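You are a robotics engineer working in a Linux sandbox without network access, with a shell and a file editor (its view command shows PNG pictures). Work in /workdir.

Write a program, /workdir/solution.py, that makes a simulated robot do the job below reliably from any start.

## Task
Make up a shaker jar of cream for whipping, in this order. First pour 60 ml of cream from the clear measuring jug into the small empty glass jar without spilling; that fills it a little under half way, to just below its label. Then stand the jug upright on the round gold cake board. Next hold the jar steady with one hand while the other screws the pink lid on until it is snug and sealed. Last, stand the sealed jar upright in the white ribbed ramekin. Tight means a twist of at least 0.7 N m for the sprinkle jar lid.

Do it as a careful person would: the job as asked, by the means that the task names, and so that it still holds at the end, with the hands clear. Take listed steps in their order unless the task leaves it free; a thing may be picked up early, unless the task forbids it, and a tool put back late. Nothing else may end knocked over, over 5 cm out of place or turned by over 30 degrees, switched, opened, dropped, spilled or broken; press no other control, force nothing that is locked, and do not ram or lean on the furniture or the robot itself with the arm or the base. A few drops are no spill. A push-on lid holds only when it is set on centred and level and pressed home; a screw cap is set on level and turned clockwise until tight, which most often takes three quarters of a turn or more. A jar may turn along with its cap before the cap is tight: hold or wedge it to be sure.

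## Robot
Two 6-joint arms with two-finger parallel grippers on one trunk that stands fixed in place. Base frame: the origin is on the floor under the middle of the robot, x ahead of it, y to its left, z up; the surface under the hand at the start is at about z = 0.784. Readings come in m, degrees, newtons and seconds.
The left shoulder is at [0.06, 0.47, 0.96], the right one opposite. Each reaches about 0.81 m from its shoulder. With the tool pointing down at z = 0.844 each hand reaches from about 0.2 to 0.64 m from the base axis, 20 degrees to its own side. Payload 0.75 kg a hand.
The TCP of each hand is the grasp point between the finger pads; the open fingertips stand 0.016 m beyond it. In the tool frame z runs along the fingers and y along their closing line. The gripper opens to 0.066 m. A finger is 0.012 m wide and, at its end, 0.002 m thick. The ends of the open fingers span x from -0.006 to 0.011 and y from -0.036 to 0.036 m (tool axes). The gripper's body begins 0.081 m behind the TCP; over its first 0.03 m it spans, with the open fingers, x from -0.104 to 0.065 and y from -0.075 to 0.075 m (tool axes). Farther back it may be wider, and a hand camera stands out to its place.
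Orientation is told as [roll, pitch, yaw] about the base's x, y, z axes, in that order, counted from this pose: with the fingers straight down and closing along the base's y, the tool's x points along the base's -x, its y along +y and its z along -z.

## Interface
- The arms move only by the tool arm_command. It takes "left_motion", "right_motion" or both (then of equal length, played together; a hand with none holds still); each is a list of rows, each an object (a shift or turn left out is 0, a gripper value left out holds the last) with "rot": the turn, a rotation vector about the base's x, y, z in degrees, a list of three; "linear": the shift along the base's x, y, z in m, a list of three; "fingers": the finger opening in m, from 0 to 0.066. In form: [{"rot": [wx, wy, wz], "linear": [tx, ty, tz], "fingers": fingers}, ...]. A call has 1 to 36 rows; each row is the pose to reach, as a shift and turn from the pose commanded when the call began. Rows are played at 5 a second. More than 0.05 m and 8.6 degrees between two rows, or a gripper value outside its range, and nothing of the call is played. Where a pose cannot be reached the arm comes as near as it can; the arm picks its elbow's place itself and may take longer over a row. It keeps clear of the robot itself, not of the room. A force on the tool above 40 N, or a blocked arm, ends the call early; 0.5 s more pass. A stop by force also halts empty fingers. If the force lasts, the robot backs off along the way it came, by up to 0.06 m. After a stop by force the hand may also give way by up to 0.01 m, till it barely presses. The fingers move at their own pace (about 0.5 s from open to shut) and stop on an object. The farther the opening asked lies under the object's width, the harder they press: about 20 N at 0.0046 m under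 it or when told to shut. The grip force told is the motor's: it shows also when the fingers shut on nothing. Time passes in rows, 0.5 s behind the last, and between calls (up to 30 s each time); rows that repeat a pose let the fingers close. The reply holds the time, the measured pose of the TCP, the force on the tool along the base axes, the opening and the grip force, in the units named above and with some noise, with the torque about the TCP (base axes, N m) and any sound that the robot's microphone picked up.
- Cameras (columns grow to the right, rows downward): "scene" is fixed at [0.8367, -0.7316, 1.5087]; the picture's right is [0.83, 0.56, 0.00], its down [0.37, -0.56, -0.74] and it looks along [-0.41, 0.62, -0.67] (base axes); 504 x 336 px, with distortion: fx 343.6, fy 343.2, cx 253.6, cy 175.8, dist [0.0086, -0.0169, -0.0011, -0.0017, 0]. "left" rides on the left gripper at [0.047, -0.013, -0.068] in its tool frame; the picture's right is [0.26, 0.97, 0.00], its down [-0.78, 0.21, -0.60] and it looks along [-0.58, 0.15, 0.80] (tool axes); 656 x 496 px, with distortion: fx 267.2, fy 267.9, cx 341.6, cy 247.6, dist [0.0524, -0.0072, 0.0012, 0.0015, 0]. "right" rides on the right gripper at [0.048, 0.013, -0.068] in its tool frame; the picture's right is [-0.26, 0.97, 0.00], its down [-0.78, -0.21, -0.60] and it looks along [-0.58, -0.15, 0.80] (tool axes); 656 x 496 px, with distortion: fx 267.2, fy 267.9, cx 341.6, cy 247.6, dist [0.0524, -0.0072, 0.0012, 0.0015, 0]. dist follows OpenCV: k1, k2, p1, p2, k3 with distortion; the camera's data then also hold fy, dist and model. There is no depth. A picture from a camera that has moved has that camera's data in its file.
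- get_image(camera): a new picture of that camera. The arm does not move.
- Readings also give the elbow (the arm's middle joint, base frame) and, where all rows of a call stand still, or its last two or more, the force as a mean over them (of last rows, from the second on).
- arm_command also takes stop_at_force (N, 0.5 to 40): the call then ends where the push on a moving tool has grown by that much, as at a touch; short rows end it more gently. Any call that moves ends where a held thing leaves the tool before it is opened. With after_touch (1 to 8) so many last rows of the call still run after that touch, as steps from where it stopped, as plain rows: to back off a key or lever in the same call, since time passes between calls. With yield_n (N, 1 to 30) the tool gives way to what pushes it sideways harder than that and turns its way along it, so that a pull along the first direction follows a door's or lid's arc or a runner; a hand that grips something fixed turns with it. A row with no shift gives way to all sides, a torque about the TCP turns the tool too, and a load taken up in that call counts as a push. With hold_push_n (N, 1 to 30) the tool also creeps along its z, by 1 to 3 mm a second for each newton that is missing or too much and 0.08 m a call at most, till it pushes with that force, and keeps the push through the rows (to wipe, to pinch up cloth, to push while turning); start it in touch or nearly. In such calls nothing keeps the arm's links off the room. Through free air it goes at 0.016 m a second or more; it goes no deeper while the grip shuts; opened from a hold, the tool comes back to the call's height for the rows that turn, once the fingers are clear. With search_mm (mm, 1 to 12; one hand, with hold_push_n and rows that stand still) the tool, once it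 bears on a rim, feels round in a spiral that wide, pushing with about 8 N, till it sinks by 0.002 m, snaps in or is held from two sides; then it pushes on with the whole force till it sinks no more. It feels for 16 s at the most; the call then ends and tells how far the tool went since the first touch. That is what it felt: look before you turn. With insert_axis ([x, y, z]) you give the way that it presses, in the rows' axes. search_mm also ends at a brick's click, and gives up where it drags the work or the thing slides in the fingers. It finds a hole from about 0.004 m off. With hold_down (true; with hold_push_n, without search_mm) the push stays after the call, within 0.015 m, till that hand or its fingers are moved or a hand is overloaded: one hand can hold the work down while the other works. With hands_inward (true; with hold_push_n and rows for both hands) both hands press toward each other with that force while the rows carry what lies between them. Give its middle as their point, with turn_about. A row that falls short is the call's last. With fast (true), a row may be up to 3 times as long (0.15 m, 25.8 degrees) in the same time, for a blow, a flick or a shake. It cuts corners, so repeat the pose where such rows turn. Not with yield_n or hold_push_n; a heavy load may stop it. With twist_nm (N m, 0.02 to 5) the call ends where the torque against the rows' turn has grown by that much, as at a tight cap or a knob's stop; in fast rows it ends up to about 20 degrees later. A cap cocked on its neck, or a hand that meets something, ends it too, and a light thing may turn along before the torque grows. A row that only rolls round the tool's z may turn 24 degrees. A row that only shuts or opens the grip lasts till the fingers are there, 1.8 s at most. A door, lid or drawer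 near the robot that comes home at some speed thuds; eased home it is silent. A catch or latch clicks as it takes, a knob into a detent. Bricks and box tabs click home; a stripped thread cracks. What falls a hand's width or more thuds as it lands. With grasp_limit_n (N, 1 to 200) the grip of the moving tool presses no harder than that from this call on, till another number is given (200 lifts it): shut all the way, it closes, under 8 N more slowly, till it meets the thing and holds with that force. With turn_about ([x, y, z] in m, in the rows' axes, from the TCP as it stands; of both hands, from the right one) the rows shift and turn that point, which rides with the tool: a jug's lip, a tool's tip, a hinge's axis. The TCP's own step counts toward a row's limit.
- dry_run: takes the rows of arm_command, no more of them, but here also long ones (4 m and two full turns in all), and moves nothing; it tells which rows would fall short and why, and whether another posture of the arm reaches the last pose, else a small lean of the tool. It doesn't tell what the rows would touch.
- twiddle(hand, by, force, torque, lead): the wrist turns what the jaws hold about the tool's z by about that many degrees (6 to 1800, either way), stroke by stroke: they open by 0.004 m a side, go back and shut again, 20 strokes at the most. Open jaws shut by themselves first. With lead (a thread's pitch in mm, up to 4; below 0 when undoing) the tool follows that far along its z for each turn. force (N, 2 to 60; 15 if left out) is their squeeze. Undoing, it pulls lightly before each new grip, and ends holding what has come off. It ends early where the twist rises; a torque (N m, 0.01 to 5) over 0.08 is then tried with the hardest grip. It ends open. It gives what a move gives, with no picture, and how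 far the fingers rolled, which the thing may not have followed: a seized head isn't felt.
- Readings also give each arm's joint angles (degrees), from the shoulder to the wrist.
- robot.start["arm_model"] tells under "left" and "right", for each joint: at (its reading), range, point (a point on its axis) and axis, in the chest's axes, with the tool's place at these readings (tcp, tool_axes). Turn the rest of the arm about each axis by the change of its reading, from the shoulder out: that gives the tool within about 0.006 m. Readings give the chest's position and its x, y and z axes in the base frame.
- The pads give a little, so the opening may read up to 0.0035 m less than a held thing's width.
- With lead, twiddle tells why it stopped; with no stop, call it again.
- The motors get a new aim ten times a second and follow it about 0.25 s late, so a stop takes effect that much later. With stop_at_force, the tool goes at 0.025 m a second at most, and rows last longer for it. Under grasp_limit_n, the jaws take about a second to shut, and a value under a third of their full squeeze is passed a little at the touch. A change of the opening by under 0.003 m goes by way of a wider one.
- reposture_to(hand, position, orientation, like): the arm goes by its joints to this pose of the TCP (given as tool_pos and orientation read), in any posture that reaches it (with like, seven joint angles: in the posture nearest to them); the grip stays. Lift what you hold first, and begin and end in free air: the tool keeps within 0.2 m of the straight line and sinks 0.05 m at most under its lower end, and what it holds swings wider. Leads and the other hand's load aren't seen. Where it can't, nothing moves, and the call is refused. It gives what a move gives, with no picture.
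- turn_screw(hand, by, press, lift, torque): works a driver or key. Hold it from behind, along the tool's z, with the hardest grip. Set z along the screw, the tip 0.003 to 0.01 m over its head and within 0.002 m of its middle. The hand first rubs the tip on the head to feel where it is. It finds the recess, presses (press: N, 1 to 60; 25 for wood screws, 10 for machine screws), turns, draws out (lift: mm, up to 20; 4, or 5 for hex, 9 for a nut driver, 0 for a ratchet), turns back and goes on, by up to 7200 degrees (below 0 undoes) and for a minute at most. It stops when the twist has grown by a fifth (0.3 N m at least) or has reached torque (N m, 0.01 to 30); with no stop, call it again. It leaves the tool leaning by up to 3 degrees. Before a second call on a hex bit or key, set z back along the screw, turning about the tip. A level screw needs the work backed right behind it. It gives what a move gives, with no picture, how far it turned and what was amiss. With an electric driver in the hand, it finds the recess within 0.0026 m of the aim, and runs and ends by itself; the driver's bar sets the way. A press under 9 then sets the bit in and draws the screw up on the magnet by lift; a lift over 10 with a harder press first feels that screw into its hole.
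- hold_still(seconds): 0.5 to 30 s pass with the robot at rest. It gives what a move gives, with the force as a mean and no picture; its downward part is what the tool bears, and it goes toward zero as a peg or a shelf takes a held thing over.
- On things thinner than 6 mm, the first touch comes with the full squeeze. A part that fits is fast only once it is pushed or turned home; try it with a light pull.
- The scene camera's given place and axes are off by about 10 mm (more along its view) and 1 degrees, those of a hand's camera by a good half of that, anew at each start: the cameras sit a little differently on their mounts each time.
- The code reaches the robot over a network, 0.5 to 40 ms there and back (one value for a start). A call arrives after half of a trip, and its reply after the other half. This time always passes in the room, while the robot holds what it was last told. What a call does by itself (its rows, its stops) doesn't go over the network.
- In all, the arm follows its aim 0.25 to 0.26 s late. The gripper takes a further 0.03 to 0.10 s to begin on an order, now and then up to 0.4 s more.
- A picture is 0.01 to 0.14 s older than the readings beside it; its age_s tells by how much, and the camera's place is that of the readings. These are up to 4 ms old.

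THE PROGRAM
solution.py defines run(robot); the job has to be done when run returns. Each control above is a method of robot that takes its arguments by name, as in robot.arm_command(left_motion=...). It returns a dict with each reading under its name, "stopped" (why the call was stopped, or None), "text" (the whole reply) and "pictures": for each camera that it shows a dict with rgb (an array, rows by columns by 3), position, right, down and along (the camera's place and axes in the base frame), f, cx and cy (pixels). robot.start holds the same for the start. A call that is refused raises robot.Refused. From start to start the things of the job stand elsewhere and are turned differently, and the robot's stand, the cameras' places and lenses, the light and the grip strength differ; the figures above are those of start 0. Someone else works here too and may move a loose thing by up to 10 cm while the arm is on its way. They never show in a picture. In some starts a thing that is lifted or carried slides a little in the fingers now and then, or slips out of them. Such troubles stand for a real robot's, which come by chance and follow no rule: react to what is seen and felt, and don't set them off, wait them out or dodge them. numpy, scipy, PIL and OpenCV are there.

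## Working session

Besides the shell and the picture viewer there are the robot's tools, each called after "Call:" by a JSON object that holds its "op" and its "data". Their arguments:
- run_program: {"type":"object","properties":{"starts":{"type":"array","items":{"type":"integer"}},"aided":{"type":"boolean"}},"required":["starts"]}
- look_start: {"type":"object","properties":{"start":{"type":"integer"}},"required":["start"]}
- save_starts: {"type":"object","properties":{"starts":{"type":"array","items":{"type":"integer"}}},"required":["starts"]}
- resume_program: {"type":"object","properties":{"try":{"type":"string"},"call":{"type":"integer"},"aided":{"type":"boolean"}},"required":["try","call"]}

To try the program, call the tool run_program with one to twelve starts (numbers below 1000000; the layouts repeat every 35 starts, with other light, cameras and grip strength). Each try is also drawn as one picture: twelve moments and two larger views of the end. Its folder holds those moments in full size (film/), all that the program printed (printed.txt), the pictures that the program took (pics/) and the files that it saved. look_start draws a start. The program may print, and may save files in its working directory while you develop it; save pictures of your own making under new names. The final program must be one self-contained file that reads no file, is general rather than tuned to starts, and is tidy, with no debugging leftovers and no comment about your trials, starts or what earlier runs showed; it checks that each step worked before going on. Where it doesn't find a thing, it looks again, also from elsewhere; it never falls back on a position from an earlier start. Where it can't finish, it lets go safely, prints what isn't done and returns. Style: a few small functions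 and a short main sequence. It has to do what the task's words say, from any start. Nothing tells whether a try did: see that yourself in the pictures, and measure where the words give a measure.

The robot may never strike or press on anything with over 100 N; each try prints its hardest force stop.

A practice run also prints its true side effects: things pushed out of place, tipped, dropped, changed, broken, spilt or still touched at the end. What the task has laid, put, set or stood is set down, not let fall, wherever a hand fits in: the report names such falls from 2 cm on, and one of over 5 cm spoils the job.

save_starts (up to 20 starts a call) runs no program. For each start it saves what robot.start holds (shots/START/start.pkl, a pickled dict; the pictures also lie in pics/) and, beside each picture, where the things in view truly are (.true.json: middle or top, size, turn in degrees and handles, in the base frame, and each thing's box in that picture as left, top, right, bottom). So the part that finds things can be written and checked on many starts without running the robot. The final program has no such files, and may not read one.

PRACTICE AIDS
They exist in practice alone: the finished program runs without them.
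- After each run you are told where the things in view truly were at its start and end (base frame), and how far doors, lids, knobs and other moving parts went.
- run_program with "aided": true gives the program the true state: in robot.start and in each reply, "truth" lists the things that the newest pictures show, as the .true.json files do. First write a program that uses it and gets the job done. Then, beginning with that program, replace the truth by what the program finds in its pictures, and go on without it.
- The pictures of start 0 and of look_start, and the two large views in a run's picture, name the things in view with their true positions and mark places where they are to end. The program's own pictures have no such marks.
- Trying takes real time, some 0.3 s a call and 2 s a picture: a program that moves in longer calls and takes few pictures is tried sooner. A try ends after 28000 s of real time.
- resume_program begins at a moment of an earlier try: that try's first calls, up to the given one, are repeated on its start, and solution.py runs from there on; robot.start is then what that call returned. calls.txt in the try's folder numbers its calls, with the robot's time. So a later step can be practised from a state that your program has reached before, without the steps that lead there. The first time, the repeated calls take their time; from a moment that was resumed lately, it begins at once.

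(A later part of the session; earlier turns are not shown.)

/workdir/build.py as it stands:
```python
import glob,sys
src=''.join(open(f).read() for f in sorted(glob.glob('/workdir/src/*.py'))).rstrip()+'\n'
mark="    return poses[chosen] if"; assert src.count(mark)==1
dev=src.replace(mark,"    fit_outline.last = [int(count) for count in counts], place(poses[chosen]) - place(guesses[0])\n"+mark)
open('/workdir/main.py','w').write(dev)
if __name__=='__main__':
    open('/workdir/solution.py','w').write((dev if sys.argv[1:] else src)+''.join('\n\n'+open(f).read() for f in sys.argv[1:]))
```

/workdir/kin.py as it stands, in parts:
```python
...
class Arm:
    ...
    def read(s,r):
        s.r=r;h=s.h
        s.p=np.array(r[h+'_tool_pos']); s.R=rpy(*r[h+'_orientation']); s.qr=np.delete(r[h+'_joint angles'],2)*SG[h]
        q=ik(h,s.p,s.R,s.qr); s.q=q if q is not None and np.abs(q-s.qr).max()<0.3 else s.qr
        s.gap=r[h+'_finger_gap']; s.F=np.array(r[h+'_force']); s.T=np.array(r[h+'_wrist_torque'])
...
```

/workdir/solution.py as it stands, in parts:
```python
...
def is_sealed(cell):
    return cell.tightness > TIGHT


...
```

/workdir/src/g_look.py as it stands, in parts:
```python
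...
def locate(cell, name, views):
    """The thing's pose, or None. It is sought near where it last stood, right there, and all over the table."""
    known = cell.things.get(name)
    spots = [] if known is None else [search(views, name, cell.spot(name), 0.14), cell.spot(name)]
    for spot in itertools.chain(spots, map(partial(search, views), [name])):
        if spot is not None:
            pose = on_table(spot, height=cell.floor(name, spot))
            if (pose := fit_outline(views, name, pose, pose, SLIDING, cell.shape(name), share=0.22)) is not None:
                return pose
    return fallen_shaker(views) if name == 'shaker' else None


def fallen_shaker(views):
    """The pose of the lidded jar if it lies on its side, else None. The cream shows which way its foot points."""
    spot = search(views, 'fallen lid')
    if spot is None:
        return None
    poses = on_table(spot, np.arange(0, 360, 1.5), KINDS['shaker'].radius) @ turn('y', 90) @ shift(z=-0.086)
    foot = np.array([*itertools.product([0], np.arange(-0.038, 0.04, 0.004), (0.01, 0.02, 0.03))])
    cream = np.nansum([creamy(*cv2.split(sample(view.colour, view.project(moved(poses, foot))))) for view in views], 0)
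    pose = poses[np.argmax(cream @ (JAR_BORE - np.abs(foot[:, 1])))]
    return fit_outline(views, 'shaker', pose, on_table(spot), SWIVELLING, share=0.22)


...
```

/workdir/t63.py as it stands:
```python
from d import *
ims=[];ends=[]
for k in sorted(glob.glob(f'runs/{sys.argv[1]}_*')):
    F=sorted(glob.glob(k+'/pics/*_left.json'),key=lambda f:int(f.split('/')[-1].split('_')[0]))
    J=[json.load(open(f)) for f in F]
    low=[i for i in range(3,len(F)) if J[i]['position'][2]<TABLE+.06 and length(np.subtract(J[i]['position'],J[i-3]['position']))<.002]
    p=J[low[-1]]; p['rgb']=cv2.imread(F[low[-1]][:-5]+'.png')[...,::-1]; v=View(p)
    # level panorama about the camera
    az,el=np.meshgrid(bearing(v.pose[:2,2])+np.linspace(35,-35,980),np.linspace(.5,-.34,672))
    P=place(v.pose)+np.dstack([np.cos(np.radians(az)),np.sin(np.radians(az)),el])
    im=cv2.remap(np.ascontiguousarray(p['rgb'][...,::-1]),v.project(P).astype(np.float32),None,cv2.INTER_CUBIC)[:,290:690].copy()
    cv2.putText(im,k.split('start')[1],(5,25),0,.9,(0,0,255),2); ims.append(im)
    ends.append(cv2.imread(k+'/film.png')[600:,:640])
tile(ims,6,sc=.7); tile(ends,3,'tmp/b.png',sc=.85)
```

```bash
cd /workdir; grep -vE "tour>|park>|FIT (board|ramekin|jug)|watch>|STOCK|>view  *$" runs/047_start241/o.txt | sed 's/seat_jar>//; s/make_room>transfer>//' | cut -c1-210 | sed -n '18,170p'
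```

```text
   TRUE jug(528,-239,75 y-47 t0) jar(307,-40,46 y-146 t0) board(524,-226,1 y168 t0) ramekin(485,25,23 y-17 t0) lid(307,-40,89 y21 t0) cup(594,-50,22 y-90 t0)
LAYING [380. -90. 810.] 180.0
   PLAN shaker right +1 [] [303.2 -41.3]->[380. -90.] turn 75 h50 r20
589 800.5 r stand>pick_up>grasp>set_fingers rows 2 p [ 361.5 -468.   393.6] q6 0 gap 65.9 0N tz -0.01    
592 807.1 r stand>pick_up>grasp>come_down>travel>jump rows 0 p [ 322.1 -109.5  277.6] q6 -151 gap 65.9 0N tz 0.44    
593 809.2 r stand>pick_up>grasp>come_down>travel>swing rows 8 p [ 332.1 -102.8  190.3] q6 -152 gap 65.9 0N tz -0.17    
   FIT shaker [91, 91] [1.2 1.4 1.3] ~shaker(304.4,-39.8,47.8 y-0.0 t0.0)
595 810.9 r stand>pick_up>grasp>come_down>swing rows 5 p [ 331.5 -102.8  168.8] q6 -152 gap 65.9 0N tz -0.23    
   FIT shaker [91, 91] [1.2 1.7 1.4] ~shaker(304.4,-39.6,47.9 y-0.0 t0.0)
597 812.5 r stand>pick_up>grasp>come_down>swing rows 5 p [ 332.4 -103.6  143.5] q6 -152 gap 65.9 0N tz -0.35    
   FIT shaker [90, 90] [1.1 1.2 1.3] ~shaker(304.3,-40.0,47.8 y-0.0 t0.0)
599 814.1 r stand>pick_up>grasp>come_down>swing rows 5 p [ 329.6 -104.9  117.8] q6 -152 gap 65.9 0N tz 0.10    
   FIT shaker [91, 91] [1.1 1.2 1.4] ~shaker(304.4,-40.1,47.9 y0.0 t0.0)
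601 815.7 r stand>pick_up>grasp>come_down>swing rows 5 p [ 326.  -104.7   98. ] q6 -151 gap 65.9 0N tz -0.16    
   FIT shaker [91, 91] [0.8 1.1 1.4] ~shaker(304.0,-40.1,47.9 y-0.0 t0.0)
603 817.3 r stand>pick_up>grasp>come_down>swing rows 5 p [ 322.1 -107.2   70.4] q6 -152 gap 65.9 0N tz -0.17    
   FIT shaker [90, 90] [0.8 1.2 1.4] ~shaker(304.0,-40.1,47.9 y-0.0 t0.0)
605 819.1 r stand>pick_up>grasp>glide rows 6 p [313.6 -77.4  65.6] q6 -151 gap 65.9 0N tz 0.15    
606 820.5 r stand>pick_up>grasp>settle rows 4 p [311.6 -76.5  64.8] q6 -152 gap 65.9 0N tz 0.06    
   FIT shaker [82, 82] [0.9 1.4 1.4] ~shaker(304.1,-39.9,47.9 y0.0 t0.0)
608 822.9 r stand>pick_up>grasp>glide rows 9 p [303.7 -43.1  59.6] q6 -151 gap 65.9 0N tz -0.03    
609 824.0 r stand>pick_up>grasp>set_fingers rows 2 p [303.7 -43.2  59.7] q6 -151 gap 50.0 30N tz -0.20  jar(307,-41,46 y-146 t0) lid(306,-41,89 y21 t0)  
610 826.1 r stand>pick_up>glide rows 8 p [302.4 -44.8  73.4] q6 -149 gap 50.0 30N tz 0.02 ~shaker(301.6,-42.1,61.3 y105.4 t0.5) jar(305,-42,60 y-145 t1) lid(305,-42,102 y22 t1)  
611 827.4 r stand>pick_up>settle rows 4 p [305.2 -43.5  76.8] q6 -149 gap 50.0 30N tz 0.01 ~shaker(304.4,-40.6,64.7 y104.6 t0.2) jar(308,-41,63 y-146 t0) lid(308,-41,106 y21 t0)  
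   FIT shaker [74, 63, 31, 74] [ 1.  -3.6 -0.9] ~shaker(305.1,-42.6,63.8 y104.6 t1.8)
   PLAN shaker right +1 [] [303.2 -41.3]->[380. -90.] turn 75 h50 r20
616 837.6 r stand>carry rows 36 p [313.1 -80.2  58.3] q6 -116 gap 50.0 30N tz -0.04 ~shaker(325.6,-81.4,55.1 y140.9 t81.3) jar(332,-81,55 y-93 t77) lid(291,-77,64 y84 t77)  
617 839.7 r stand>carry rows 8 p [318.9 -92.1  41.8] q6 -113 gap 50.0 30N tz -0.06 ~shaker(331.7,-92.1,40.5 y-135.5 t89.8) jar(338,-92,40 y-88 t85) lid(296,-92,44 y90 t85)  
   FIT shaker [35, 31, 25, 35] [ 3.1 -0.5 -0.3] ~shaker(334.9,-92.9,42.0 y-174.4 t87.4)
620 842.4 r stand>put_down>glide rows 5 p [318.  -88.7  31.2] q6 -110 gap 50.0 30N tz -0.09 ~shaker(333.9,-89.4,32.1 y156.9 t89.8) jar(337,-88,30 y-89 t87) lid(295,-88,32 y90 t87)  
621 844.5 r stand>put_down>glide rows 8 p [317.8 -88.7  25. ] q6 -109 gap 49.7 29N tz -0.12 ~shaker(333.8,-89.5,26.0 y-23.8 t90.1) jar(337,-88,25 y-90 t90) lid(294,-88,25 y90 t90)  
622 845.6 r stand>put_down>let_go>set_fingers rows 2 p [317.9 -88.   25.1] q6 -109 gap 65.9 0N tz -0.09  jar(337,-93,26 y-90 t90) lid(294,-93,26 y90 t90)  
623 848.2 r stand>put_down>let_go>draw_back rows 10 p [303.8 -87.4  93. ] q6 -110 gap 65.9 0N tz -0.02  jar(337,-84,26 y-90 t90) lid(294,-83,26 y90 t90)  
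STEP look_around real 384s
   FIT shaker [55, 60] [ 8.6 -3.5  0. ] NONE
   FIT shaker [394, 386] [ 3.1 -3.9  0. ] ~shaker(332.6,-86.0,26.0 y177.0 t90.0)
   FALLEN [332.6 -86.  810. ] 177.0330482916347 true 178.66778014613035
   TRUE jug(528,-239,75 y-47 t0) jar(337,-84,26 y-90 t90) board(524,-226,1 y168 t0) ramekin(485,25,23 y-17 t0) lid(294,-83,26 y90 t90) cup(594,-50,22 y-90 t0)
STEP seat_jar real 437s
   PLAN shaker right +1 [] [379.  -88.4]->[379.  -88.4] turn -7 h45 r12
648 889.4 r pick_up>grasp>set_fingers rows 2 p [ 360.7 -466.9  388.7] q6 0 gap 65.9 0N tz 0.00    
651 896.0 r pick_up>grasp>come_down>travel>jump rows 0 p [ 304.9 -104.3  280.3] q6 -111 gap 65.9 0N tz -0.11    
652 898.0 r pick_up>grasp>come_down>travel>swing rows 7 p [309.7 -94.7 200. ] q6 -112 gap 65.9 0N tz -0.05    
   FIT shaker [83, 83] [ 0.3 -0.8 -0.6] ~shaker(332.8,-86.7,25.4 y-144.8 t90.0)
654 899.6 r pick_up>grasp>come_down>swing rows 5 p [311.2 -93.1 180.3] q6 -112 gap 65.9 0N tz 0.03    
   FIT shaker [83, 83] [ 0.3 -0.6 -0.5] ~shaker(332.8,-86.6,25.5 y-140.1 t90.0)
656 901.2 r pick_up>grasp>come_down>swing rows 5 p [309.9 -93.4 159.3] q6 -111 gap 65.9 0N tz 0.00    
   FIT shaker [83, 83] [ 0.3 -0.9 -0.5] ~shaker(332.9,-86.8,25.5 y-178.7 t90.0)
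658 902.9 r pick_up>grasp>come_down>swing rows 5 p [309.9 -93.4 132.9] q6 -112 gap 65.9 0N tz 0.00    
   FIT shaker [83, 83] [ 0.2 -0.7 -0.4] ~shaker(332.8,-86.7,25.6 y-138.4 t90.0)
660 904.3 r pick_up>grasp>come_down>swing rows 4 p [309.3 -96.6 119.6] q6 -112 gap 65.9 0N tz -0.05    
   FIT shaker [84, 84] [ 0.3 -1.  -0.4] ~shaker(332.9,-86.9,25.6 y161.9 t90.0)
662 905.9 r pick_up>grasp>come_down>swing rows 5 p [306.7 -99.2  92.4] q6 -112 gap 65.9 0N tz -0.03    
   FIT shaker [84, 84] [ 0.2 -1.  -0.3] ~shaker(332.7,-87.0,25.7 y-152.9 t90.0)
664 907.7 r pick_up>grasp>glide rows 6 p [313.  -92.5  61. ] q6 -111 gap 65.9 0N tz -0.07    
   FIT shaker [84, 84] [ 0.1 -1.1 -0.1] ~shaker(332.7,-87.0,25.9 y-161.2 t90.0)
666 910.1 r pick_up>grasp>glide rows 9 p [320.9 -86.6  29.8] q6 -111 gap 65.9 0N tz -0.12    
667 911.2 r pick_up>grasp>set_fingers rows 2 p [321.2 -86.1  30. ] q6 -112 gap 50.5 29N tz -0.05  jar(337,-85,26 y-90 t90) lid(295,-85,26 y90 t90)  
668 913.4 r pick_up>glide rows 8 p [319.6 -86.4  48.5] q6 -111 gap 50.5 30N tz -0.02 ~shaker(331.7,-86.4,45.6 y87.1 t90.0) jar(336,-86,44 y-90 t90) lid(294,-85,44 y90 t90)  
671 915.5  pick_up>views_of>view  lid(293,-86,44 y90 t90)  
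   FIT shaker [128, 128, 38, 129] [ 0.3 -0.2 -2.8] ~shaker(331.8,-88.0,43.1 y91.2 t89.4)
   PLAN shaker right +1 [] [379.  -88.4]->[379.  -88.4] turn -7 h45 r12
676 929.9 r carry rows 36 p [373.9 -87.6 100.1] q6 -152 gap 50.5 30N tz -0.16 ~shaker(374.1,-84.8,87.0 y87.5 t12.9) jar(379,-83,88 y-141 t14) lid(372,-77,129 y26 t14)  
677 932.2 r carry rows 9 p [381.  -94.6  97. ] q6 -153 gap 50.5 30N tz 0.12 ~shaker(379.9,-89.6,84.6 y79.9 t0.5) jar(385,-88,85 y-149 t2) lid(384,-88,128 y17 t2)  
   FIT shaker [57, 54, 47, 57] [1.  2.9 2.2] ~shaker(380.9,-87.0,87.0 y79.9 t0.2)
682 936.8 r put_down>glide rows 9 p [380.1 -96.2  64.3] q6 -158 gap 50.5 29N tz -0.18 ~shaker(380.1,-88.8,54.1 y80.0 t0.4) jar(384,-90,53 y-149 t2) lid(383,-89,95 y17 t2)  
683 939.2 r put_down>glide rows 9 p [381.7 -96.8  58.3] q6 -160 gap 50.2 29N tz -0.07 ~shaker(381.8,-89.3,48.1 y79.7 t0.7) jar(386,-91,47 y-149 t2) lid(385,-90,89 y18 t2)  
684 941.1 r put_down>let_go>set_fingers rows 2 p [382.  -96.8  58.4] q6 -160 gap 65.9 0N tz -0.03  jar(387,-92,46 y-149 t0) lid(387,-92,89 y17 t0)  
685 943.6 r put_down>let_go>draw_back rows 10 p [ 372.  -163.    75.4] q6 -162 gap 65.9 0N tz 0.06    
STEP look_around real 592s
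   FIT shaker [548, 548] [ 1.5 -1.   0. ] ~shaker(383.5,-92.3,46.5 y0.0 t0.0)
   TRUE jug(528,-239,75 y-47 t0) jar(387,-92,46 y-149 t0) board(524,-226,1 y168 t0) ramekin(485,25,23 y-17 t0) lid(387,-92,89 y17 t0) cup(594,-50,22 y-90 t0)
LAYING [310.1  20.1 810. ] -37.0
   PLAN shaker right +1 ['JAR0'] [383.5 -92.3]->[310.1  20.1] turn -7 h50 r19
710 983.6 r stand>pick_up>grasp>set_fingers rows 2 p [ 354.9 -466.3  396.2] q6 -0 gap 65.9 0N tz -0.01    
713 989.9 r stand>pick_up>grasp>come_down>travel>jump rows 0 p [329.6 -66.8 272.8] q6 127 gap 65.9 0N tz -0.01    
714 991.8 r stand>pick_up>grasp>come_down>travel>swing rows 7 p [330.4 -53.  195.8] q6 127 gap 65.9 0N tz 0.06    
   FIT shaker [91, 91] [ 0.9 -1.2  1. ] ~shaker(384.4,-93.6,47.5 y-0.0 t0.0)
716 993.4 r stand>pick_up>grasp>come_down>swing rows 5 p [332.2 -52.5 174.1] q6 127 gap 65.9 0N tz 0.03    
   FIT shaker [89, 89] [ 1.  -1.2  1.1] ~shaker(384.5,-93.5,47.6 y0.0 t0.0)
718 995.0 r stand>pick_up>grasp>come_down>swing rows 5 p [332.7 -52.8 152.1] q6 127 gap 65.9 0N tz -0.06    
   FIT shaker [90, 90] [ 0.9 -1.3  0.9] ~shaker(384.4,-93.6,47.4 y-0.0 t0.0)
720 996.6 r stand>pick_up>grasp>come_down>swing rows 5 p [331.9 -56.3 128.5] q6 127 gap 65.9 0N tz 0.02    
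   FIT shaker [90, 90] [ 1.  -1.1  1. ] ~shaker(384.4,-93.4,47.5 y-0.0 t0.0)
722 998.2 r stand>pick_up>grasp>come_down>swing rows 5 p [331.7 -58.  106.1] q6 128 gap 65.9 0N tz 0.30    
   FIT shaker [89, 89] [ 1.1 -1.1  1.1] ~shaker(384.5,-93.4,47.6 y-0.0 t0.0)
724 999.8 r stand>pick_up>grasp>come_down>swing rows 5 p [330.1 -64.5  78.6] q6 127 gap 65.9 0N tz 0.04    
   FIT shaker [90, 90] [ 1.  -1.1  1.1] ~shaker(384.5,-93.4,47.6 y0.0 t0.0)
726 1001.6 r stand>pick_up>grasp>glide rows 6 p [356.7 -77.5  62. ] q6 129 gap 65.9 0N tz 0.00    
727 1003.0 r stand>pick_up>grasp>settle rows 4 p [355.9 -76.2  65.2] q6 129 gap 65.9 0N tz -0.01    
   FIT shaker [84, 84] [ 1.  -1.3  0.9] ~shaker(384.5,-93.7,47.4 y-0.0 t0.0)
729 1005.4 r stand>pick_up>grasp>glide rows 9 p [382.3 -90.8  49.3] q6 129 gap 65.9 0N tz -0.11    
730 1007.0 r stand>pick_up>grasp>set_fingers rows 2 p [382.2 -90.9  49.4] q6 129 gap 51.0 30N tz -0.14    
731 1009.1 r stand>pick_up>glide rows 8 p [380.9 -90.8  64.6] q6 128 gap 51.0 30N tz 0.29 ~shaker(383.2,-92.1,62.6 y-29.9 t0.3) jar(386,-92,61 y-149 t0) lid(386,-92,104 y18 t0)  
734 1011.2  stand>pick_up>views_of>view  jar(386,-91,62 y-149 t0)  
   FIT shaker [124, 125, 29, 124] [ 2.8 -1.7  0.8] ~shaker(384.5,-92.8,63.8 y-30.0 t1.7)
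   PLAN shaker right +1 ['JAR0'] [383.5 -92.3]->[310.1  20.1] turn -7 h50 r19
736 1019.2 r stand>carry rows 36 p [347.4 -11.2  42.7] q6 75 gap 51.0 30N tz -0.04 ~shaker(346.3,-10.5,38.5 y-55.5 t89.6) jar(347,-8,42 y-126 t91) lid(381,-33,41 y54 t91)  
737 1020.1 r stand>carry rows 2 p [348.9  -8.8  46.9] q6 75 gap 51.0 30N tz -0.19 ~shaker(347.9,-8.0,42.8 y-2.8 t89.6) jar(348,-6,46 y-126 t92) lid(383,-31,45 y55 t92)  
738 1021.1  stand>view  jar(349,-5,48 y-126 t92) lid(383,-30,46 y55 t92)  
   FIT shaker [59, 60, 18, 60] [-2.2  1.5  2.1] ~shaker(346.2,-6.3,45.7 y7.0 t89.7)
740 1022.8 r stand>put_down>glide rows 5 p [351.8 -11.   36.5] q6 75 gap 51.0 29N tz -0.16 ~shaker(348.6,-8.7,34.4 y-30.9 t89.8) jar(351,-7,36 y-127 t92) lid(385,-33,35 y54 t92)  
741 1025.2 r stand>put_down>glide rows 9 p [351.7 -10.9  26.3] q6 74 gap 51.0 30N tz 0.04 ~shaker(348.5,-8.6,24.2 y7.5 t89.9) jar(351,-7,26 y-126 t92) lid(385,-33,25 y54 t92)  
742 1026.1 r stand>put_down>let_go>set_fingers rows 2 p [351.9 -11.   26.2] q6 74 gap 65.9 0N tz 0.08  jar(349,-9,26 y-127 t90) lid(383,-34,26 y53 t90)  
743 1028.6 r stand>put_down>let_go>draw_back rows 10 p [384.6 -32.4  87.4] q6 75 gap 65.9 0N tz -0.07    
STEP look_around real 780s
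   FIT shaker [28, 28] [7.8 7.9 0. ] NONE
   FIT shaker [41, 25] [23.7  0.1  0. ] NONE
   FIT shaker [436, 432] [-3.8  2.2  0. ] ~shaker(345.8,-11.7,26.0 y-33.6 t90.0)
   FALLEN [345.8 -11.7 810. ] -33.5655878241186 true -36.32682595212022
   TRUE jug(528,-239,75 y-47 t0) jar(349,-9,26 y-127 t90) board(524,-226,1 y168 t0) ramekin(485,25,23 y-17 t0) lid(383,-34,26 y53 t90) cup(594,-50,22 y-90 t0)
STEP seat_jar real 832s
   PLAN shaker right +1 [] [307.1  14. ]->[307.1  14. ] turn 52 h45 r20
768 1065.1 r pick_up>grasp>set_fingers rows 2 p [ 359.8 -467.5  392.8] q6 0 gap 65.9 0N tz -0.03    
771 1071.3 r pick_up>grasp>come_down>travel>jump rows 0 p [356.5 -45.  279.8] q6 78 gap 65.9 0N tz 0.10    
772 1073.4 r pick_up>grasp>come_down>travel>swing rows 7 p [363.  -31.8 207.2] q6 79 gap 65.9 0N tz -0.03    
   FIT shaker [46, 71] [ 1.2 -0.8  0.3] ~shaker(347.0,-12.5,26.3 y24.6 t90.0)
774 1075.0 r pick_up>grasp>come_down>swing rows 5 p [363.5 -33.2 178.8] q6 79 gap 65.9 0N tz 0.03    
   FIT shaker [47, 73] [ 0.9 -1.3  0.6] ~shaker(346.7,-13.0,26.6 y-50.8 t90.0)
776 1076.5 r pick_up>grasp>come_down>swing rows 4 p [360.5 -34.5 158.7] q6 79 gap 65.9 0N tz -0.02    
   FIT shaker [54, 73] [ 1.  -1.1  0.5] ~shaker(346.8,-12.8,26.5 y73.6 t90.0)
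778 1078.3 r pick_up>grasp>come_down>swing rows 5 p [361.4 -32.2 137.2] q6 79 gap 65.9 0N tz 0.01    
   FIT shaker [54, 73] [ 1.  -1.1  0.5] ~shaker(346.8,-12.8,26.5 y-80.7 t90.0)
780 1079.9 r pick_up>grasp>come_down>swing rows 4 p [361.1 -34.2 115. ] q6 79 gap 65.9 0N tz -0.12    
   FIT shaker [47, 74] [ 1.  -1.   0.4] ~shaker(346.8,-12.7,26.4 y-61.1 t90.0)
782 1081.4 r pick_up>grasp>come_down>swing rows 4 p [360.4 -38.5  96.1] q6 78 gap 65.9 0N tz 0.10    
   FIT shaker [48, 72] [ 1.  -1.1  0.5] ~shaker(346.8,-12.8,26.5 y-23.4 t90.0)
784 1083.4 r pick_up>grasp>glide rows 7 p [356.2 -29.5  59.1] q6 79 gap 65.9 0N tz 0.01    
785 1084.7 r pick_up>grasp>settle rows 4 p [358.1 -27.8  62.4] q6 79 gap 65.9 0N tz 0.11    
   FIT shaker [57, 56] [ 1.3 -1.  -0. ] ~shaker(347.1,-12.7,26.0 y-84.9 t90.0)
787 1087.1 r pick_up>grasp>glide rows 9 p [355.  -18.8  30.5] q6 78 gap 65.9 0N tz 0.01    
788 1088.2 r pick_up>grasp>set_fingers rows 2 p [355.3 -18.5  30.6] q6 78 gap 51.6 30N tz 0.00  jar(348,-9,25 y-127 t90) lid(383,-34,25 y53 t90)  
789 1090.4 r pick_up>glide rows 8 p [356.2 -20.2  44.5] q6 79 gap 51.6 31N tz -0.04 ~shaker(346.4,-13.1,41.6 y54.9 t89.7) jar(350,-11,39 y-127 t90) lid(384,-36,39 y53 t90)  
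790 1091.7 r pick_up>settle rows 4 p [354.8 -18.7  47. ] q6 79 gap 51.6 30N tz -0.01 ~shaker(345.0,-11.5,44.2 y57.8 t90.3) jar(348,-9,42 y-127 t91) lid(382,-35,41 y53 t91)  
791 1092.7  pick_up>views_of>view  lid(382,-35,42 y53 t91)  
793 1093.8  pick_up>views_of>view  jar(348,-9,42 y-127 t90) lid(382,-35,42 y53 t90)  
   FIT shaker [79, 34, 37, 76] [ 2.  -0.7 -4.8] ~shaker(347.1,-12.2,39.6 y58.0 t90.4)
   PLAN shaker right +1 [] [307.1  14. ]->[307.1  14. ] turn 52 h45 r20
798 1108.0 r carry rows 36 p [333.9  13.3  94.7] q6 -108 gap 51.6 30N tz -0.38 ~shaker(330.9,19.2,83.8 y82.5 t30.7) jar(332,19,83 y-49 t33) lid(354,24,119 y119 t33)  
799 1112.2 r carry rows 18 p [310.    6.5  97.5] q6 -140 gap 51.6 30N tz -0.25 ~shaker(308.6,14.3,87.6 y107.6 t0.5) jar(311,14,86 y-15 t3) lid(313,14,129 y151 t3)  
802 1114.3  views_of>view  lid(313,13,129 y151 t3)  
   FIT shaker [73, 64, 32, 68] [ 0.7 -0.9  0.1] ~shaker(309.5,12.9,87.8 y107.5 t0.4)
804 1116.8 r put_down>glide rows 9 p [307.8   7.   63.3] q6 -144 gap 51.6 30N tz 0.07 ~shaker(307.2,13.5,53.4 y108.0 t0.2) jar(308,14,52 y-15 t3) lid(311,14,94 y152 t3)  
805 1118.9 r put_down>glide rows 8 p [308.    9.2  57.5] q6 -145 gap 51.6 30N tz -0.08 ~shaker(307.5,15.8,47.7 y108.2 t0.8) jar(309,16,47 y-15 t2) lid(310,17,89 y152 t2)  
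806 1120.5 r put_down>let_go>set_fingers rows 2 p [308.    9.2  57.6] q6 -145 gap 65.9 0N tz -0.21  jar(308,16,46 y-15 t0) lid(308,16,89 y151 t0)  
807 1123.0 r put_down>let_go>draw_back rows 10 p [329.9 -53.1  73.9] q6 -147 gap 65.9 0N tz -0.09    
STEP look_around real 995s
   FIT shaker [552, 547] [-0.   1.8  0. ] ~shaker(304.1,15.8,46.5 y0.0 t0.0)
   TRUE jug(528,-239,75 y-47 t0) jar(308,16,46 y-15 t0) board(524,-226,1 y168 t0) ramekin(485,25,23 y-17 t0) lid(308,16,89 y151 t0) cup(594,-50,22 y-90 t0)
Traceback (most recent call last):
  File "solution.py", line 1783, in run
    try: _run(_R(robot))
         ~~~~^^^^^^^^^^^
```

View /workdir/runs/047_start241/film.png

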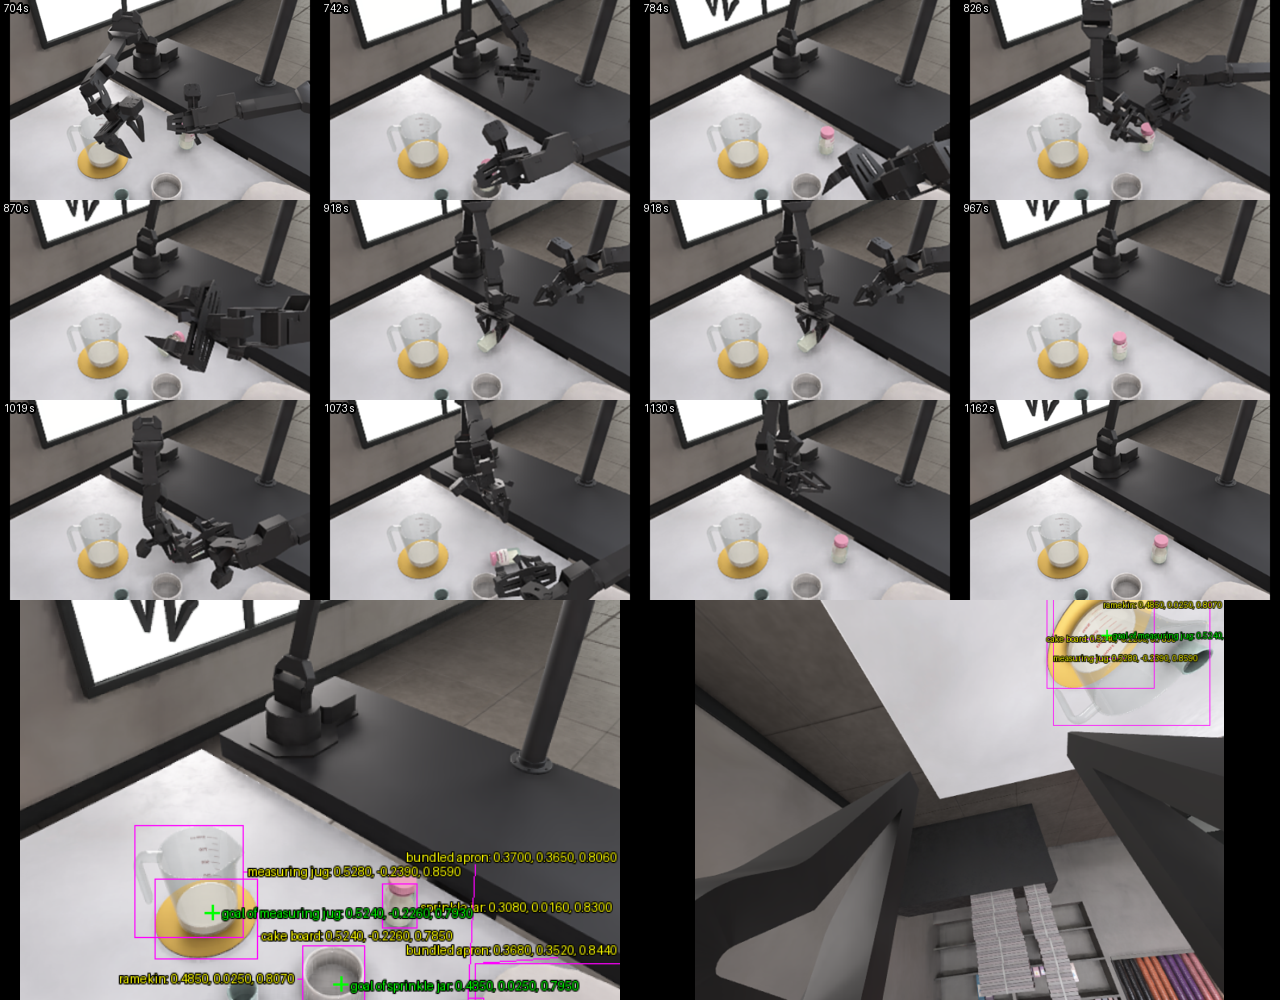

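```bash
cd /workdir; python - <<'E'
p='src/g_look.py'; s=open(p).read()
s=s.replace("return fallen_shaker(views) if name == 'shaker' else None","return fallen_shaker(views) if name == 'shaker' and is_sealed(cell) else None")
s=s.replace("The pose of the lidded jar if","The pose of the sealed jar if")
open(p,'w').write(s)
E
rm -f tmp/resume.txt; python build.py; awk 'length>120' solution.py; python -m pyflakes solution.py 2>&1 | head; diff solution.py tmp/solution_042.py; cp solution.py tmp/solution_048.py
timeout 100 python sim.py 1 "[1,4,7,10,13,16]" v | cut -c1-200; FALL=1 timeout 60 python sim.py 0 "[19,22]" v | cut -c1-200; cmp solution.py tmp/solution_048.py
```

```text
python3.13: No module named pyflakes
69,72d68
< def is_upright(pose):
<     return pose[2, 2] > 0.9
< 
< 
274,275d269
<     'fallen lid': Kind(pink, 0.026, (0, 0.012), [(0.034, 0.04)], 0.55,
<                        [(0.0216, 0)], redness, 0.04, (0.026, 0.052)),
869c863
< SLIDING, SWIVELLING = np.array([0, 0, 0, 0.01, 0.01, 0]), np.array([0, 0, 0.5, 0.01, 0.01, 0])
---
> SLIDING = np.array([0, 0, 0, 0.01, 0.01, 0])
904,916c898
<     return fallen_shaker(views) if name == 'shaker' and is_sealed(cell) else None
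< 
< 
< def fallen_shaker(views):
<     """The pose of the sealed jar if it lies on its side, else None. The cream shows which way its foot points."""
<     spot = search(views, 'fallen lid')
<     if spot is None:
<         return None
<     poses = on_table(spot, np.arange(0, 360, 1.5), KINDS['shaker'].radius) @ turn('y', 90) @ shift(z=-0.086)
<     foot = np.array([*itertools.product([0], np.arange(-0.038, 0.04, 0.004), (0.01, 0.02, 0.03))])
<     cream = np.nansum([creamy(*cv2.split(sample(view.colour, view.project(moved(poses, foot))))) for view in views], 0)
<     pose = poses[np.argmax(cream @ (JAR_BORE - np.abs(foot[:, 1])))]
<     return fit_outline(views, 'shaker', pose, on_table(spot), SWIVELLING, share=0.22)
---
>     return None
1024c1006
<     sight = place(known @ shift(z=KINDS[name].height)) - place(view.pose)
---
>     sight = place(known) + KINDS[name].height * UP - place(view.pose)
1080c1062
<     poses = pose[None] if name == 'jug' else any_way_round(pose) if is_upright(pose) else pose @ turn('z', (0, -12, 12))
---
>     poses = pose[None] if name == 'jug' else any_way_round(pose)
1084,1088d1065
< def lift_of(pose):
<     """The height to which a standing or lying thing is lifted to be clear of the table."""
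<     return 0.018 if is_upright(pose) else 0.045
< 
< 
1110c1087
<         lowest = max(plan.start[2, 3] - TABLE, plan.goal[2, 3] - TABLE, lift_of(plan.start))
---
>         lowest = max(plan.start[2, 3] - TABLE, plan.goal[2, 3] - TABLE, 0.018)
1160c1137
<     arm.glide(lifted(plan.start, lift_of(plan.start)) @ arm.grip, step=0.004)
---
>     arm.glide(lifted(plan.start, 0.018) @ arm.grip, step=0.004)
1170c1147
<         play = JUG_PLAY if is_upright(pivot) else TILTED_JUG_PLAY
---
>         play = JUG_PLAY if pivot[2, 2] > 0.9 else TILTED_JUG_PLAY
1619,1624d1595
<     """Stand the sealed jar in the ramekin. If it has fallen over, stand it up on the table first."""
<     def room():
<         return AMPLE if is_upright(cell.things['shaker']) else -np.inf
< 
<     if room() < 0:
<         make_room(cell, 'shaker', [*JAR_GRIPS, HOLD_GRIP], room)
ok  1 477 6s jug,lid,jug,lid,shaker <lid> the lid is not where it was. 
ok  4 570 8s jug,lid,jar,jug,jug,lid,shaker <jar> 
ok  7 474 6s jug,jug,jug,lid,shaker <board> the board is not where it was. 
ok  10 596 8s jug,lid,jar,jug,jug,lid,shaker <board> the board is not where it was. 
ok  13 536 6s jug,jar,jug,jug,lid,shaker <board> the board is not where it was. 
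ok  16 486 7s jar,jar,jug,lid,shaker <jar> the jar is not where it was. 
6 of 6
ok  19 569 8s jug,jug,jug,lid,shaker,shaker,shaker <fall [0.3 0.1] 99> the held thing left the tool. 
ok  22 505 8s jug,jug,lid,shaker,shaker,shaker <fall [ 0.3 -0.1] 32> the held thing left the tool. 
2 of 2
```

Call:
{"op": "run_program", "data": {"starts": [316,319,322,325,328,331,334,337,340,343,345,348]}}

```text
start 316: the program ran to its end; ended at 833 s after 612 calls; force stops 0; side effects: none; picture: runs/048_start316/film.png
truly, at the start (base frame, m): measuring jug middle [0.347, -0.243, 0.856], turned 63.0 degrees; sprinkle jar middle [0.332, 0.043, 0.83], turned -95.0 degrees; cake board middle [0.631, -0.194, 0.785], turned -19.0 degrees; ramekin middle [0.553, 0.003, 0.807], turned -67.0 degrees; sprinkle jar lid middle [0.4, 0.056, 0.791], turned -90.0 degrees; bundled apron middle [0.368, 0.402, 0.844], turned -82.0 degrees; bundled apron middle [0.37, 0.415, 0.806], turned -90.0 degrees
truly, at the end (base frame, m): measuring jug middle [0.355, -0.26, 0.856], turned -22.0 degrees; sprinkle jar middle [0.396, -0.02, 0.83], turned -92.0 degrees; cake board middle [0.631, -0.194, 0.785], turned -19.0 degrees; ramekin middle [0.553, 0.003, 0.807], turned -67.0 degrees; bundled apron middle [0.368, 0.402, 0.844], turned -82.0 degrees; bundled apron middle [0.37, 0.415, 0.806], turned -90.0 degrees
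Looking again: the jar is not where it was.
Looking again: the jar is not where it was.
Looking again: the jar is not where it was.
Looking again: the jar is not where it was.
Looking again: the jar is not where it was.
Looking again: the jar is not where it was.
Looking again: the jar is not where it was.
Looking again: the jar is not where it was.
Looking again: the jar is not where it was.
Looking again: the jar is not where it was.
Looking again: the jar is not where it was.
Looking again: the jar is not where it was.
Looking again: the jar is not where it was.
Looking again: the jar is not where it was.
Not done: pour the cream into the jar; stand the jug on the cake board; screw the lid on; stand the jar in the ramekin

start 319: the program ran to its end; ended at 660 s after 484 calls; force stops 0; side effects: none; picture: runs/048_start319/film.png
truly, at the start (base frame, m): measuring jug middle [0.287, -0.356, 0.856], turned -173.0 degrees; sprinkle jar middle [0.323, -0.03, 0.83], turned -5.0 degrees; cake board middle [0.523, -0.31, 0.785], turned -153.0 degrees; ramekin middle [0.426, 0.001, 0.807], turned -115.0 degrees; bundled apron middle [0.368, 0.352, 0.844], turned -82.0 degrees; bundled apron middle [0.37, 0.365, 0.806], turned -90.0 degrees
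truly, at the end (base frame, m): measuring jug middle [0.524, -0.318, 0.859], turned -74.0 degrees; sprinkle jar middle [0.425, 0.003, 0.838], turned -1.0 degrees; cake board middle [0.523, -0.31, 0.785], turned -153.0 degrees; ramekin middle [0.426, 0.001, 0.807], turned -115.0 degrees; bundled apron middle [0.368, 0.352, 0.844], turned -82.0 degrees; bundled apron middle [0.37, 0.365, 0.806], turned -90.0 degrees
Done: about 59 ml of cream, sealed with 0.88 N m.

start 322: the program ran to its end; ended at 672 s after 496 calls; force stops 0; side effects: none; picture: runs/048_start322/film.png
truly, at the start (base frame, m): measuring jug middle [0.28, -0.205, 0.856], turned -76.0 degrees; sprinkle jar middle [0.281, 0.018, 0.83], turned -131.0 degrees; cake board middle [0.554, -0.195, 0.785], turned 114.0 degrees; ramekin middle [0.383, 0.005, 0.807], turned -96.0 degrees; sprinkle jar lid middle [0.285, 0.1, 0.791], turned -90.0 degrees; candle cup middle [0.565, 0.0, 0.806], turned -90.0 degrees; bundled apron middle [0.368, 0.402, 0.844], turned -82.0 degrees; bundled apron middle [0.37, 0.415, 0.806], turned -90.0 degrees
truly, at the end (base frame, m): measuring jug middle [0.552, -0.207, 0.859], turned -102.0 degrees; sprinkle jar middle [0.382, -0.004, 0.838], turned -131.0 degrees; cake board middle [0.554, -0.195, 0.785], turned 114.0 degrees; ramekin middle [0.383, 0.005, 0.807], turned -96.0 degrees; bundled apron middle [0.368, 0.402, 0.844], turned -82.0 degrees; bundled apron middle [0.37, 0.415, 0.806], turned -90.0 degrees
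Done: about 59 ml of cream, sealed with 0.88 N m.

start 325: the program ran to its end; ended at 828 s after 606 calls; force stops 0; side effects: none; picture: runs/048_start325/film.png
truly, at the start (base frame, m): measuring jug middle [0.295, -0.352, 0.856], turned 80.0 degrees; sprinkle jar middle [0.421, -0.123, 0.83], turned 82.0 degrees; cake board middle [0.679, -0.28, 0.785], turned -23.0 degrees; ramekin middle [0.517, -0.051, 0.807], turned -94.0 degrees; bundled apron middle [0.368, 0.352, 0.844], turned -82.0 degrees; bundled apron middle [0.37, 0.365, 0.806], turned -90.0 degrees; sprinkle jar lid middle [0.4, -0.011, 0.791], turned -90.0 degrees
truly, at the end (base frame, m): measuring jug middle [0.681, -0.295, 0.859], turned -74.0 degrees; sprinkle jar middle [0.515, -0.049, 0.838], turned 43.0 degrees; cake board middle [0.679, -0.28, 0.785], turned -23.0 degrees; ramekin middle [0.517, -0.051, 0.807], turned -94.0 degrees; bundled apron middle [0.368, 0.352, 0.844], turned -82.0 degrees; bundled apron middle [0.37, 0.365, 0.806], turned -90.0 degrees
Done: about 59 ml of cream, sealed with 0.90 N m.

start 328: the program ran to its end; ended at 865 s after 677 calls; force stops 0; side effects: none; picture: runs/048_start328/film.png
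truly, at the start (base frame, m): measuring jug middle [0.31, -0.177, 0.856], turned 46.0 degrees; sprinkle jar middle [0.267, 0.002, 0.83], turned 146.0 degrees; cake board middle [0.595, -0.225, 0.785], turned 17.0 degrees; ramekin middle [0.607, 0.156, 0.807], turned -47.0 degrees; sprinkle jar lid middle [0.4, 0.115, 0.791], turned -90.0 degrees; bundled apron middle [0.368, 0.452, 0.844], turned -82.0 degrees
truly, at the end (base frame, m): measuring jug middle [0.601, -0.237, 0.859], turned -60.0 degrees; sprinkle jar middle [0.607, 0.159, 0.838], turned 147.0 degrees; cake board middle [0.595, -0.225, 0.785], turned 17.0 degrees; ramekin middle [0.607, 0.156, 0.807], turned -47.0 degrees; bundled apron middle [0.368, 0.452, 0.844], turned -82.0 degrees; bundled apron middle [0.37, 0.465, 0.806], turned -90.0 degrees
Looking again: stopped in row 8 (left hand): the held thing left the tool; the commanded pose is now the measured one.
Done: about 59 ml of cream, sealed with 0.82 N m.

start 331: the program ran to its end; ended at 641 s after 502 calls; force stops 0; side effects: none; picture: runs/048_start331/film.png
truly, at the start (base frame, m): measuring jug middle [0.395, -0.252, 0.856], turned -144.0 degrees; sprinkle jar middle [0.424, -0.007, 0.83], turned -62.0 degrees; cake board middle [0.647, -0.226, 0.785], turned 84.0 degrees; ramekin middle [0.61, 0.111, 0.807], turned -103.0 degrees; sprinkle jar lid middle [0.4, 0.105, 0.791], turned -90.0 degrees
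truly, at the end (base frame, m): measuring jug middle [0.64, -0.239, 0.859], turned -120.0 degrees; sprinkle jar middle [0.611, 0.111, 0.838], turned -35.0 degrees; cake board middle [0.647, -0.226, 0.785], turned 84.0 degrees; ramekin middle [0.61, 0.111, 0.807], turned -103.0 degrees; bundled apron middle [0.368, 0.452, 0.844], turned -82.0 degrees; bundled apron middle [0.37, 0.465, 0.806], turned -90.0 degrees
Done: about 59 ml of cream, sealed with 0.97 N m.

start 334: the program ran to its end; ended at 709 s after 552 calls; force stops 0; side effects: none; picture: runs/048_start334/film.png
truly, at the start (base frame, m): measuring jug middle [0.374, -0.25, 0.856], turned 158.0 degrees; sprinkle jar middle [0.294, 0.056, 0.83], turned 1.0 degrees; cake board middle [0.612, -0.205, 0.785], turned -67.0 degrees; ramekin middle [0.428, 0.065, 0.807], turned -173.0 degrees; sprinkle jar lid middle [0.449, 0.15, 0.791], turned -90.0 degrees
truly, at the end (base frame, m): measuring jug middle [0.614, -0.223, 0.859], turned -75.0 degrees; sprinkle jar middle [0.429, 0.062, 0.838], turned -24.0 degrees; cake board middle [0.612, -0.205, 0.785], turned -67.0 degrees; ramekin middle [0.428, 0.065, 0.807], turned -173.0 degrees; bundled apron middle [0.368, 0.452, 0.844], turned -82.0 degrees; bundled apron middle [0.37, 0.465, 0.806], turned -90.0 degrees
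Done: about 58 ml of cream, sealed with 0.74 N m.

start 337: the program ran to its end; ended at 2062 s after 1511 calls; force stops 0; side effects: none; picture: runs/048_start337/film.png
truly, at the start (base frame, m): measuring jug middle [0.296, -0.251, 0.856], turned 5.0 degrees; sprinkle jar middle [0.282, -0.059, 0.83], turned -164.0 degrees; cake board middle [0.582, -0.248, 0.785], turned -64.0 degrees; ramekin middle [0.488, -0.021, 0.807], turned -128.0 degrees; sprinkle jar lid middle [0.32, 0.05, 0.791], turned -90.0 degrees; bundled apron middle [0.368, 0.352, 0.844], turned -82.0 degrees; candle cup middle [0.6, -0.05, 0.806], turned -90.0 degrees; bundled apron middle [0.37, 0.365, 0.806], turned -90.0 degrees
truly, at the end (base frame, m): measuring jug middle [0.588, -0.259, 0.859], turned -60.0 degrees; sprinkle jar middle [0.356, 0.108, 0.83], turned -148.0 degrees; cake board middle [0.582, -0.248, 0.785], turned -64.0 degrees; ramekin middle [0.488, -0.021, 0.807], turned -128.0 degrees; bundled apron middle [0.368, 0.352, 0.844], turned -82.0 degrees; bundled apron middle [0.37, 0.365, 0.806], turned -90.0 degrees
Looking again: out of reach.
Looking again: the shaker is not where it was.
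Looking again: the shaker is not where it was.
Looking again: the shaker is not where it was.
Looking again: the shaker is not where it was.
Looking again: the shaker is not where it was.
Looking again: the shaker is not where it was.
Looking again: the shaker is not where it was.
Looking again: the shaker is not where it was.
Looking again: the shaker is not where it was.
Looking again: the shaker is not where it was.
Looking again: the shaker is not where it was.
Not done: screw the lid on; stand the jar in the ramekin

start 340: the program ran to its end; ended at 817 s after 600 calls; force stops 0; side effects: none; picture: runs/048_start340/film.png
truly, at the start (base frame, m): measuring jug middle [0.277, -0.134, 0.856], turned -67.0 degrees; sprinkle jar middle [0.34, 0.16, 0.83], turned 0.0 degrees; cake board middle [0.603, -0.21, 0.785], turned -53.0 degrees; ramekin middle [0.553, 0.098, 0.807], turned 44.0 degrees; bundled apron middle [0.368, 0.402, 0.844], turned -82.0 degrees; sprinkle jar lid middle [0.4, 0.168, 0.791], turned -90.0 degrees; bundled apron middle [0.37, 0.415, 0.806], turned -90.0 degrees
truly, at the end (base frame, m): measuring jug middle [0.594, -0.227, 0.859], turned -121.0 degrees; sprinkle jar middle [0.554, 0.096, 0.838], turned 51.0 degrees; cake board middle [0.603, -0.21, 0.785], turned -53.0 degrees; ramekin middle [0.553, 0.098, 0.807], turned 44.0 degrees; bundled apron middle [0.368, 0.402, 0.844], turned -82.0 degrees; bundled apron middle [0.37, 0.415, 0.806], turned -90.0 degrees
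Done: about 59 ml of cream, sealed with 0.96 N m.

start 343: the program ran to its end; ended at 674 s after 512 calls; force stops 0; side effects: none; picture: runs/048_start343/film.png
truly, at the start (base frame, m): measuring jug middle [0.276, -0.286, 0.856], turned -20.0 degrees; sprinkle jar middle [0.52, -0.098, 0.83], turned 119.0 degrees; cake board middle [0.671, -0.303, 0.785], turned 157.0 degrees; ramekin middle [0.543, 0.031, 0.807], turned 129.0 degrees; sprinkle jar lid middle [0.4, 0.029, 0.791], turned -90.0 degrees
truly, at the end (base frame, m): measuring jug middle [0.673, -0.319, 0.859], turned -75.0 degrees; sprinkle jar middle [0.542, 0.029, 0.838], turned 173.0 degrees; cake board middle [0.671, -0.303, 0.785], turned 157.0 degrees; ramekin middle [0.543, 0.031, 0.807], turned 129.0 degrees; bundled apron middle [0.368, 0.452, 0.844], turned -82.0 degrees; bundled apron middle [0.37, 0.465, 0.806], turned -90.0 degrees
Done: about 58 ml of cream, sealed with 0.92 N m.

start 345: the program ran to its end; ended at 569 s after 443 calls; force stops 0; side effects: none; picture: runs/048_start345/film.png
truly, at the start (base frame, m): measuring jug middle [0.327, -0.157, 0.856], turned -150.0 degrees; sprinkle jar middle [0.369, 0.047, 0.83], turned -3.0 degrees; cake board middle [0.636, -0.152, 0.785], turned -47.0 degrees; ramekin middle [0.511, 0.102, 0.807], turned 151.0 degrees; sprinkle jar lid middle [0.45, 0.198, 0.791], turned -90.0 degrees; bundled apron middle [0.418, 0.402, 0.844], turned -82.0 degrees
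truly, at the end (base frame, m): measuring jug middle [0.621, -0.148, 0.859], turned 165.0 degrees; sprinkle jar middle [0.523, 0.1, 0.838], turned 16.0 degrees; cake board middle [0.636, -0.152, 0.785], turned -47.0 degrees; ramekin middle [0.511, 0.102, 0.807], turned 151.0 degrees; bundled apron middle [0.418, 0.402, 0.844], turned -82.0 degrees; bundled apron middle [0.42, 0.415, 0.806], turned -90.0 degrees
Done: about 59 ml of cream, sealed with 0.98 N m.

start 348: the program ran to its end; ended at 635 s after 497 calls; force stops 0; side effects: none; picture: runs/048_start348/film.png
truly, at the start (base frame, m): measuring jug middle [0.421, -0.215, 0.856], turned -122.0 degrees; sprinkle jar middle [0.237, -0.105, 0.83], turned 139.0 degrees; cake board middle [0.653, -0.256, 0.785], turned 54.0 degrees; ramekin middle [0.491, 0.104, 0.807], turned -71.0 degrees; sprinkle jar lid middle [0.4, 0.038, 0.791], turned -90.0 degrees
truly, at the end (base frame, m): measuring jug middle [0.647, -0.268, 0.859], turned -120.0 degrees; sprinkle jar middle [0.49, 0.107, 0.838], turned 97.0 degrees; cake board middle [0.653, -0.256, 0.785], turned 54.0 degrees; ramekin middle [0.491, 0.104, 0.807], turned -71.0 degrees; bundled apron middle [0.368, 0.452, 0.844], turned -82.0 degrees; bundled apron middle [0.37, 0.465, 0.806], turned -90.0 degrees
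Done: about 59 ml of cream, sealed with 0.87 N m.
```

```bash
cd /workdir; timeout 40 python t63.py 048; cp tmp/a.png tmp/levels048.png; cp tmp/b.png tmp/ends048.png
cat > t68.py <<'E'
from d import *
def load(s):
    k=f'runs/048_start{s}'
    F=sorted(glob.glob(k+'/pics/*.png'),key=lambda f:int(f.split('/')[-1].split('_')[0]))
    L=[l.split() for l in open(k+'/calls.txt')]; G=[int(l[0]) for l in L if l[-1]=='get_image']
    return L,G,dict(zip(G,F[-len(G):]))
if __name__=='__main__':
  for s,n in((316,130),(337,200)):
    L,G,M=load(s)
    print(s,' '.join(f"{l[0]}{M[int(l[0])][:-4].split('_')[-1][0].upper()}" if l[-1]=='get_image' else l[-1][0] for l in L[-n:]))
E
python t68.py
```

```text
316 483L r h 486L r h 489L r h 492L r r a h 497L a r r h 502L r h 505L r h 508L r h 511L r h 514L r h 517L r r a h 522L a r r h 527L r h 530L r h 533L r h 536L r h 539L r h 542L r r a h 547L a r r h 552L r h 555L r h 558L r h 561L r h 564L r h 567L r r a h 572L r r r r a a h 580L a a a a a a a a a r a r r h 595L r h 598L r h 601L r r h 605R r h 608R r h 611R r
337 a a a a r a r r h 1309L r h 1312L r h 1315L r r h 1319R r h 1322R r h 1325R r a r a r a 1332L a 1334L a 1336L a 1338L a 1340L a 1342L a a a a a 1348L a a h 1352L a a r a 1357L a 1359L a 1361L a 1363L a r a a a r r h 1372L r h 1375L r h 1378L r r h 1382R r h 1385R r h 1388R r a r a r a 1395L a 1397L a 1399L a 1401L a 1403L a 1405L a a a 1409L a a h 1413L a a r a 1418L a 1420L a 1422L a 1424L a 1426L a r a a a r r h 1435L r h 1438L r h 1441L r r h 1445R r h 1448R r h 1451R r a r a r a 1458L a 1460L a 1462L a 1464L a 1466L a 1468L a a a a a 1474L a a h 1478L a a r a 1483L a 1485L a 1487L a 1489L a 1491L a 1493L a r a a a rTraceback (most recent call last):
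  File "/workdir/t63.py", line 7, in <module>
    p=J[low[-1]]; p['rgb']=cv2.imread(F[low[-1]][:-5]+'.png')[...,::-1]; v=View(p)
        ~~~^^^^
IndexError: list index out of range
```

Call:
{"op": "save_starts", "data": {"starts": [316,337]}}

```text
shots/316: start.pkl, pics/000_scene.true.json, pics/000_right.true.json, pics/000_left.true.json
shots/337: start.pkl, pics/000_scene.true.json, pics/000_right.true.json, pics/000_left.true.json
```

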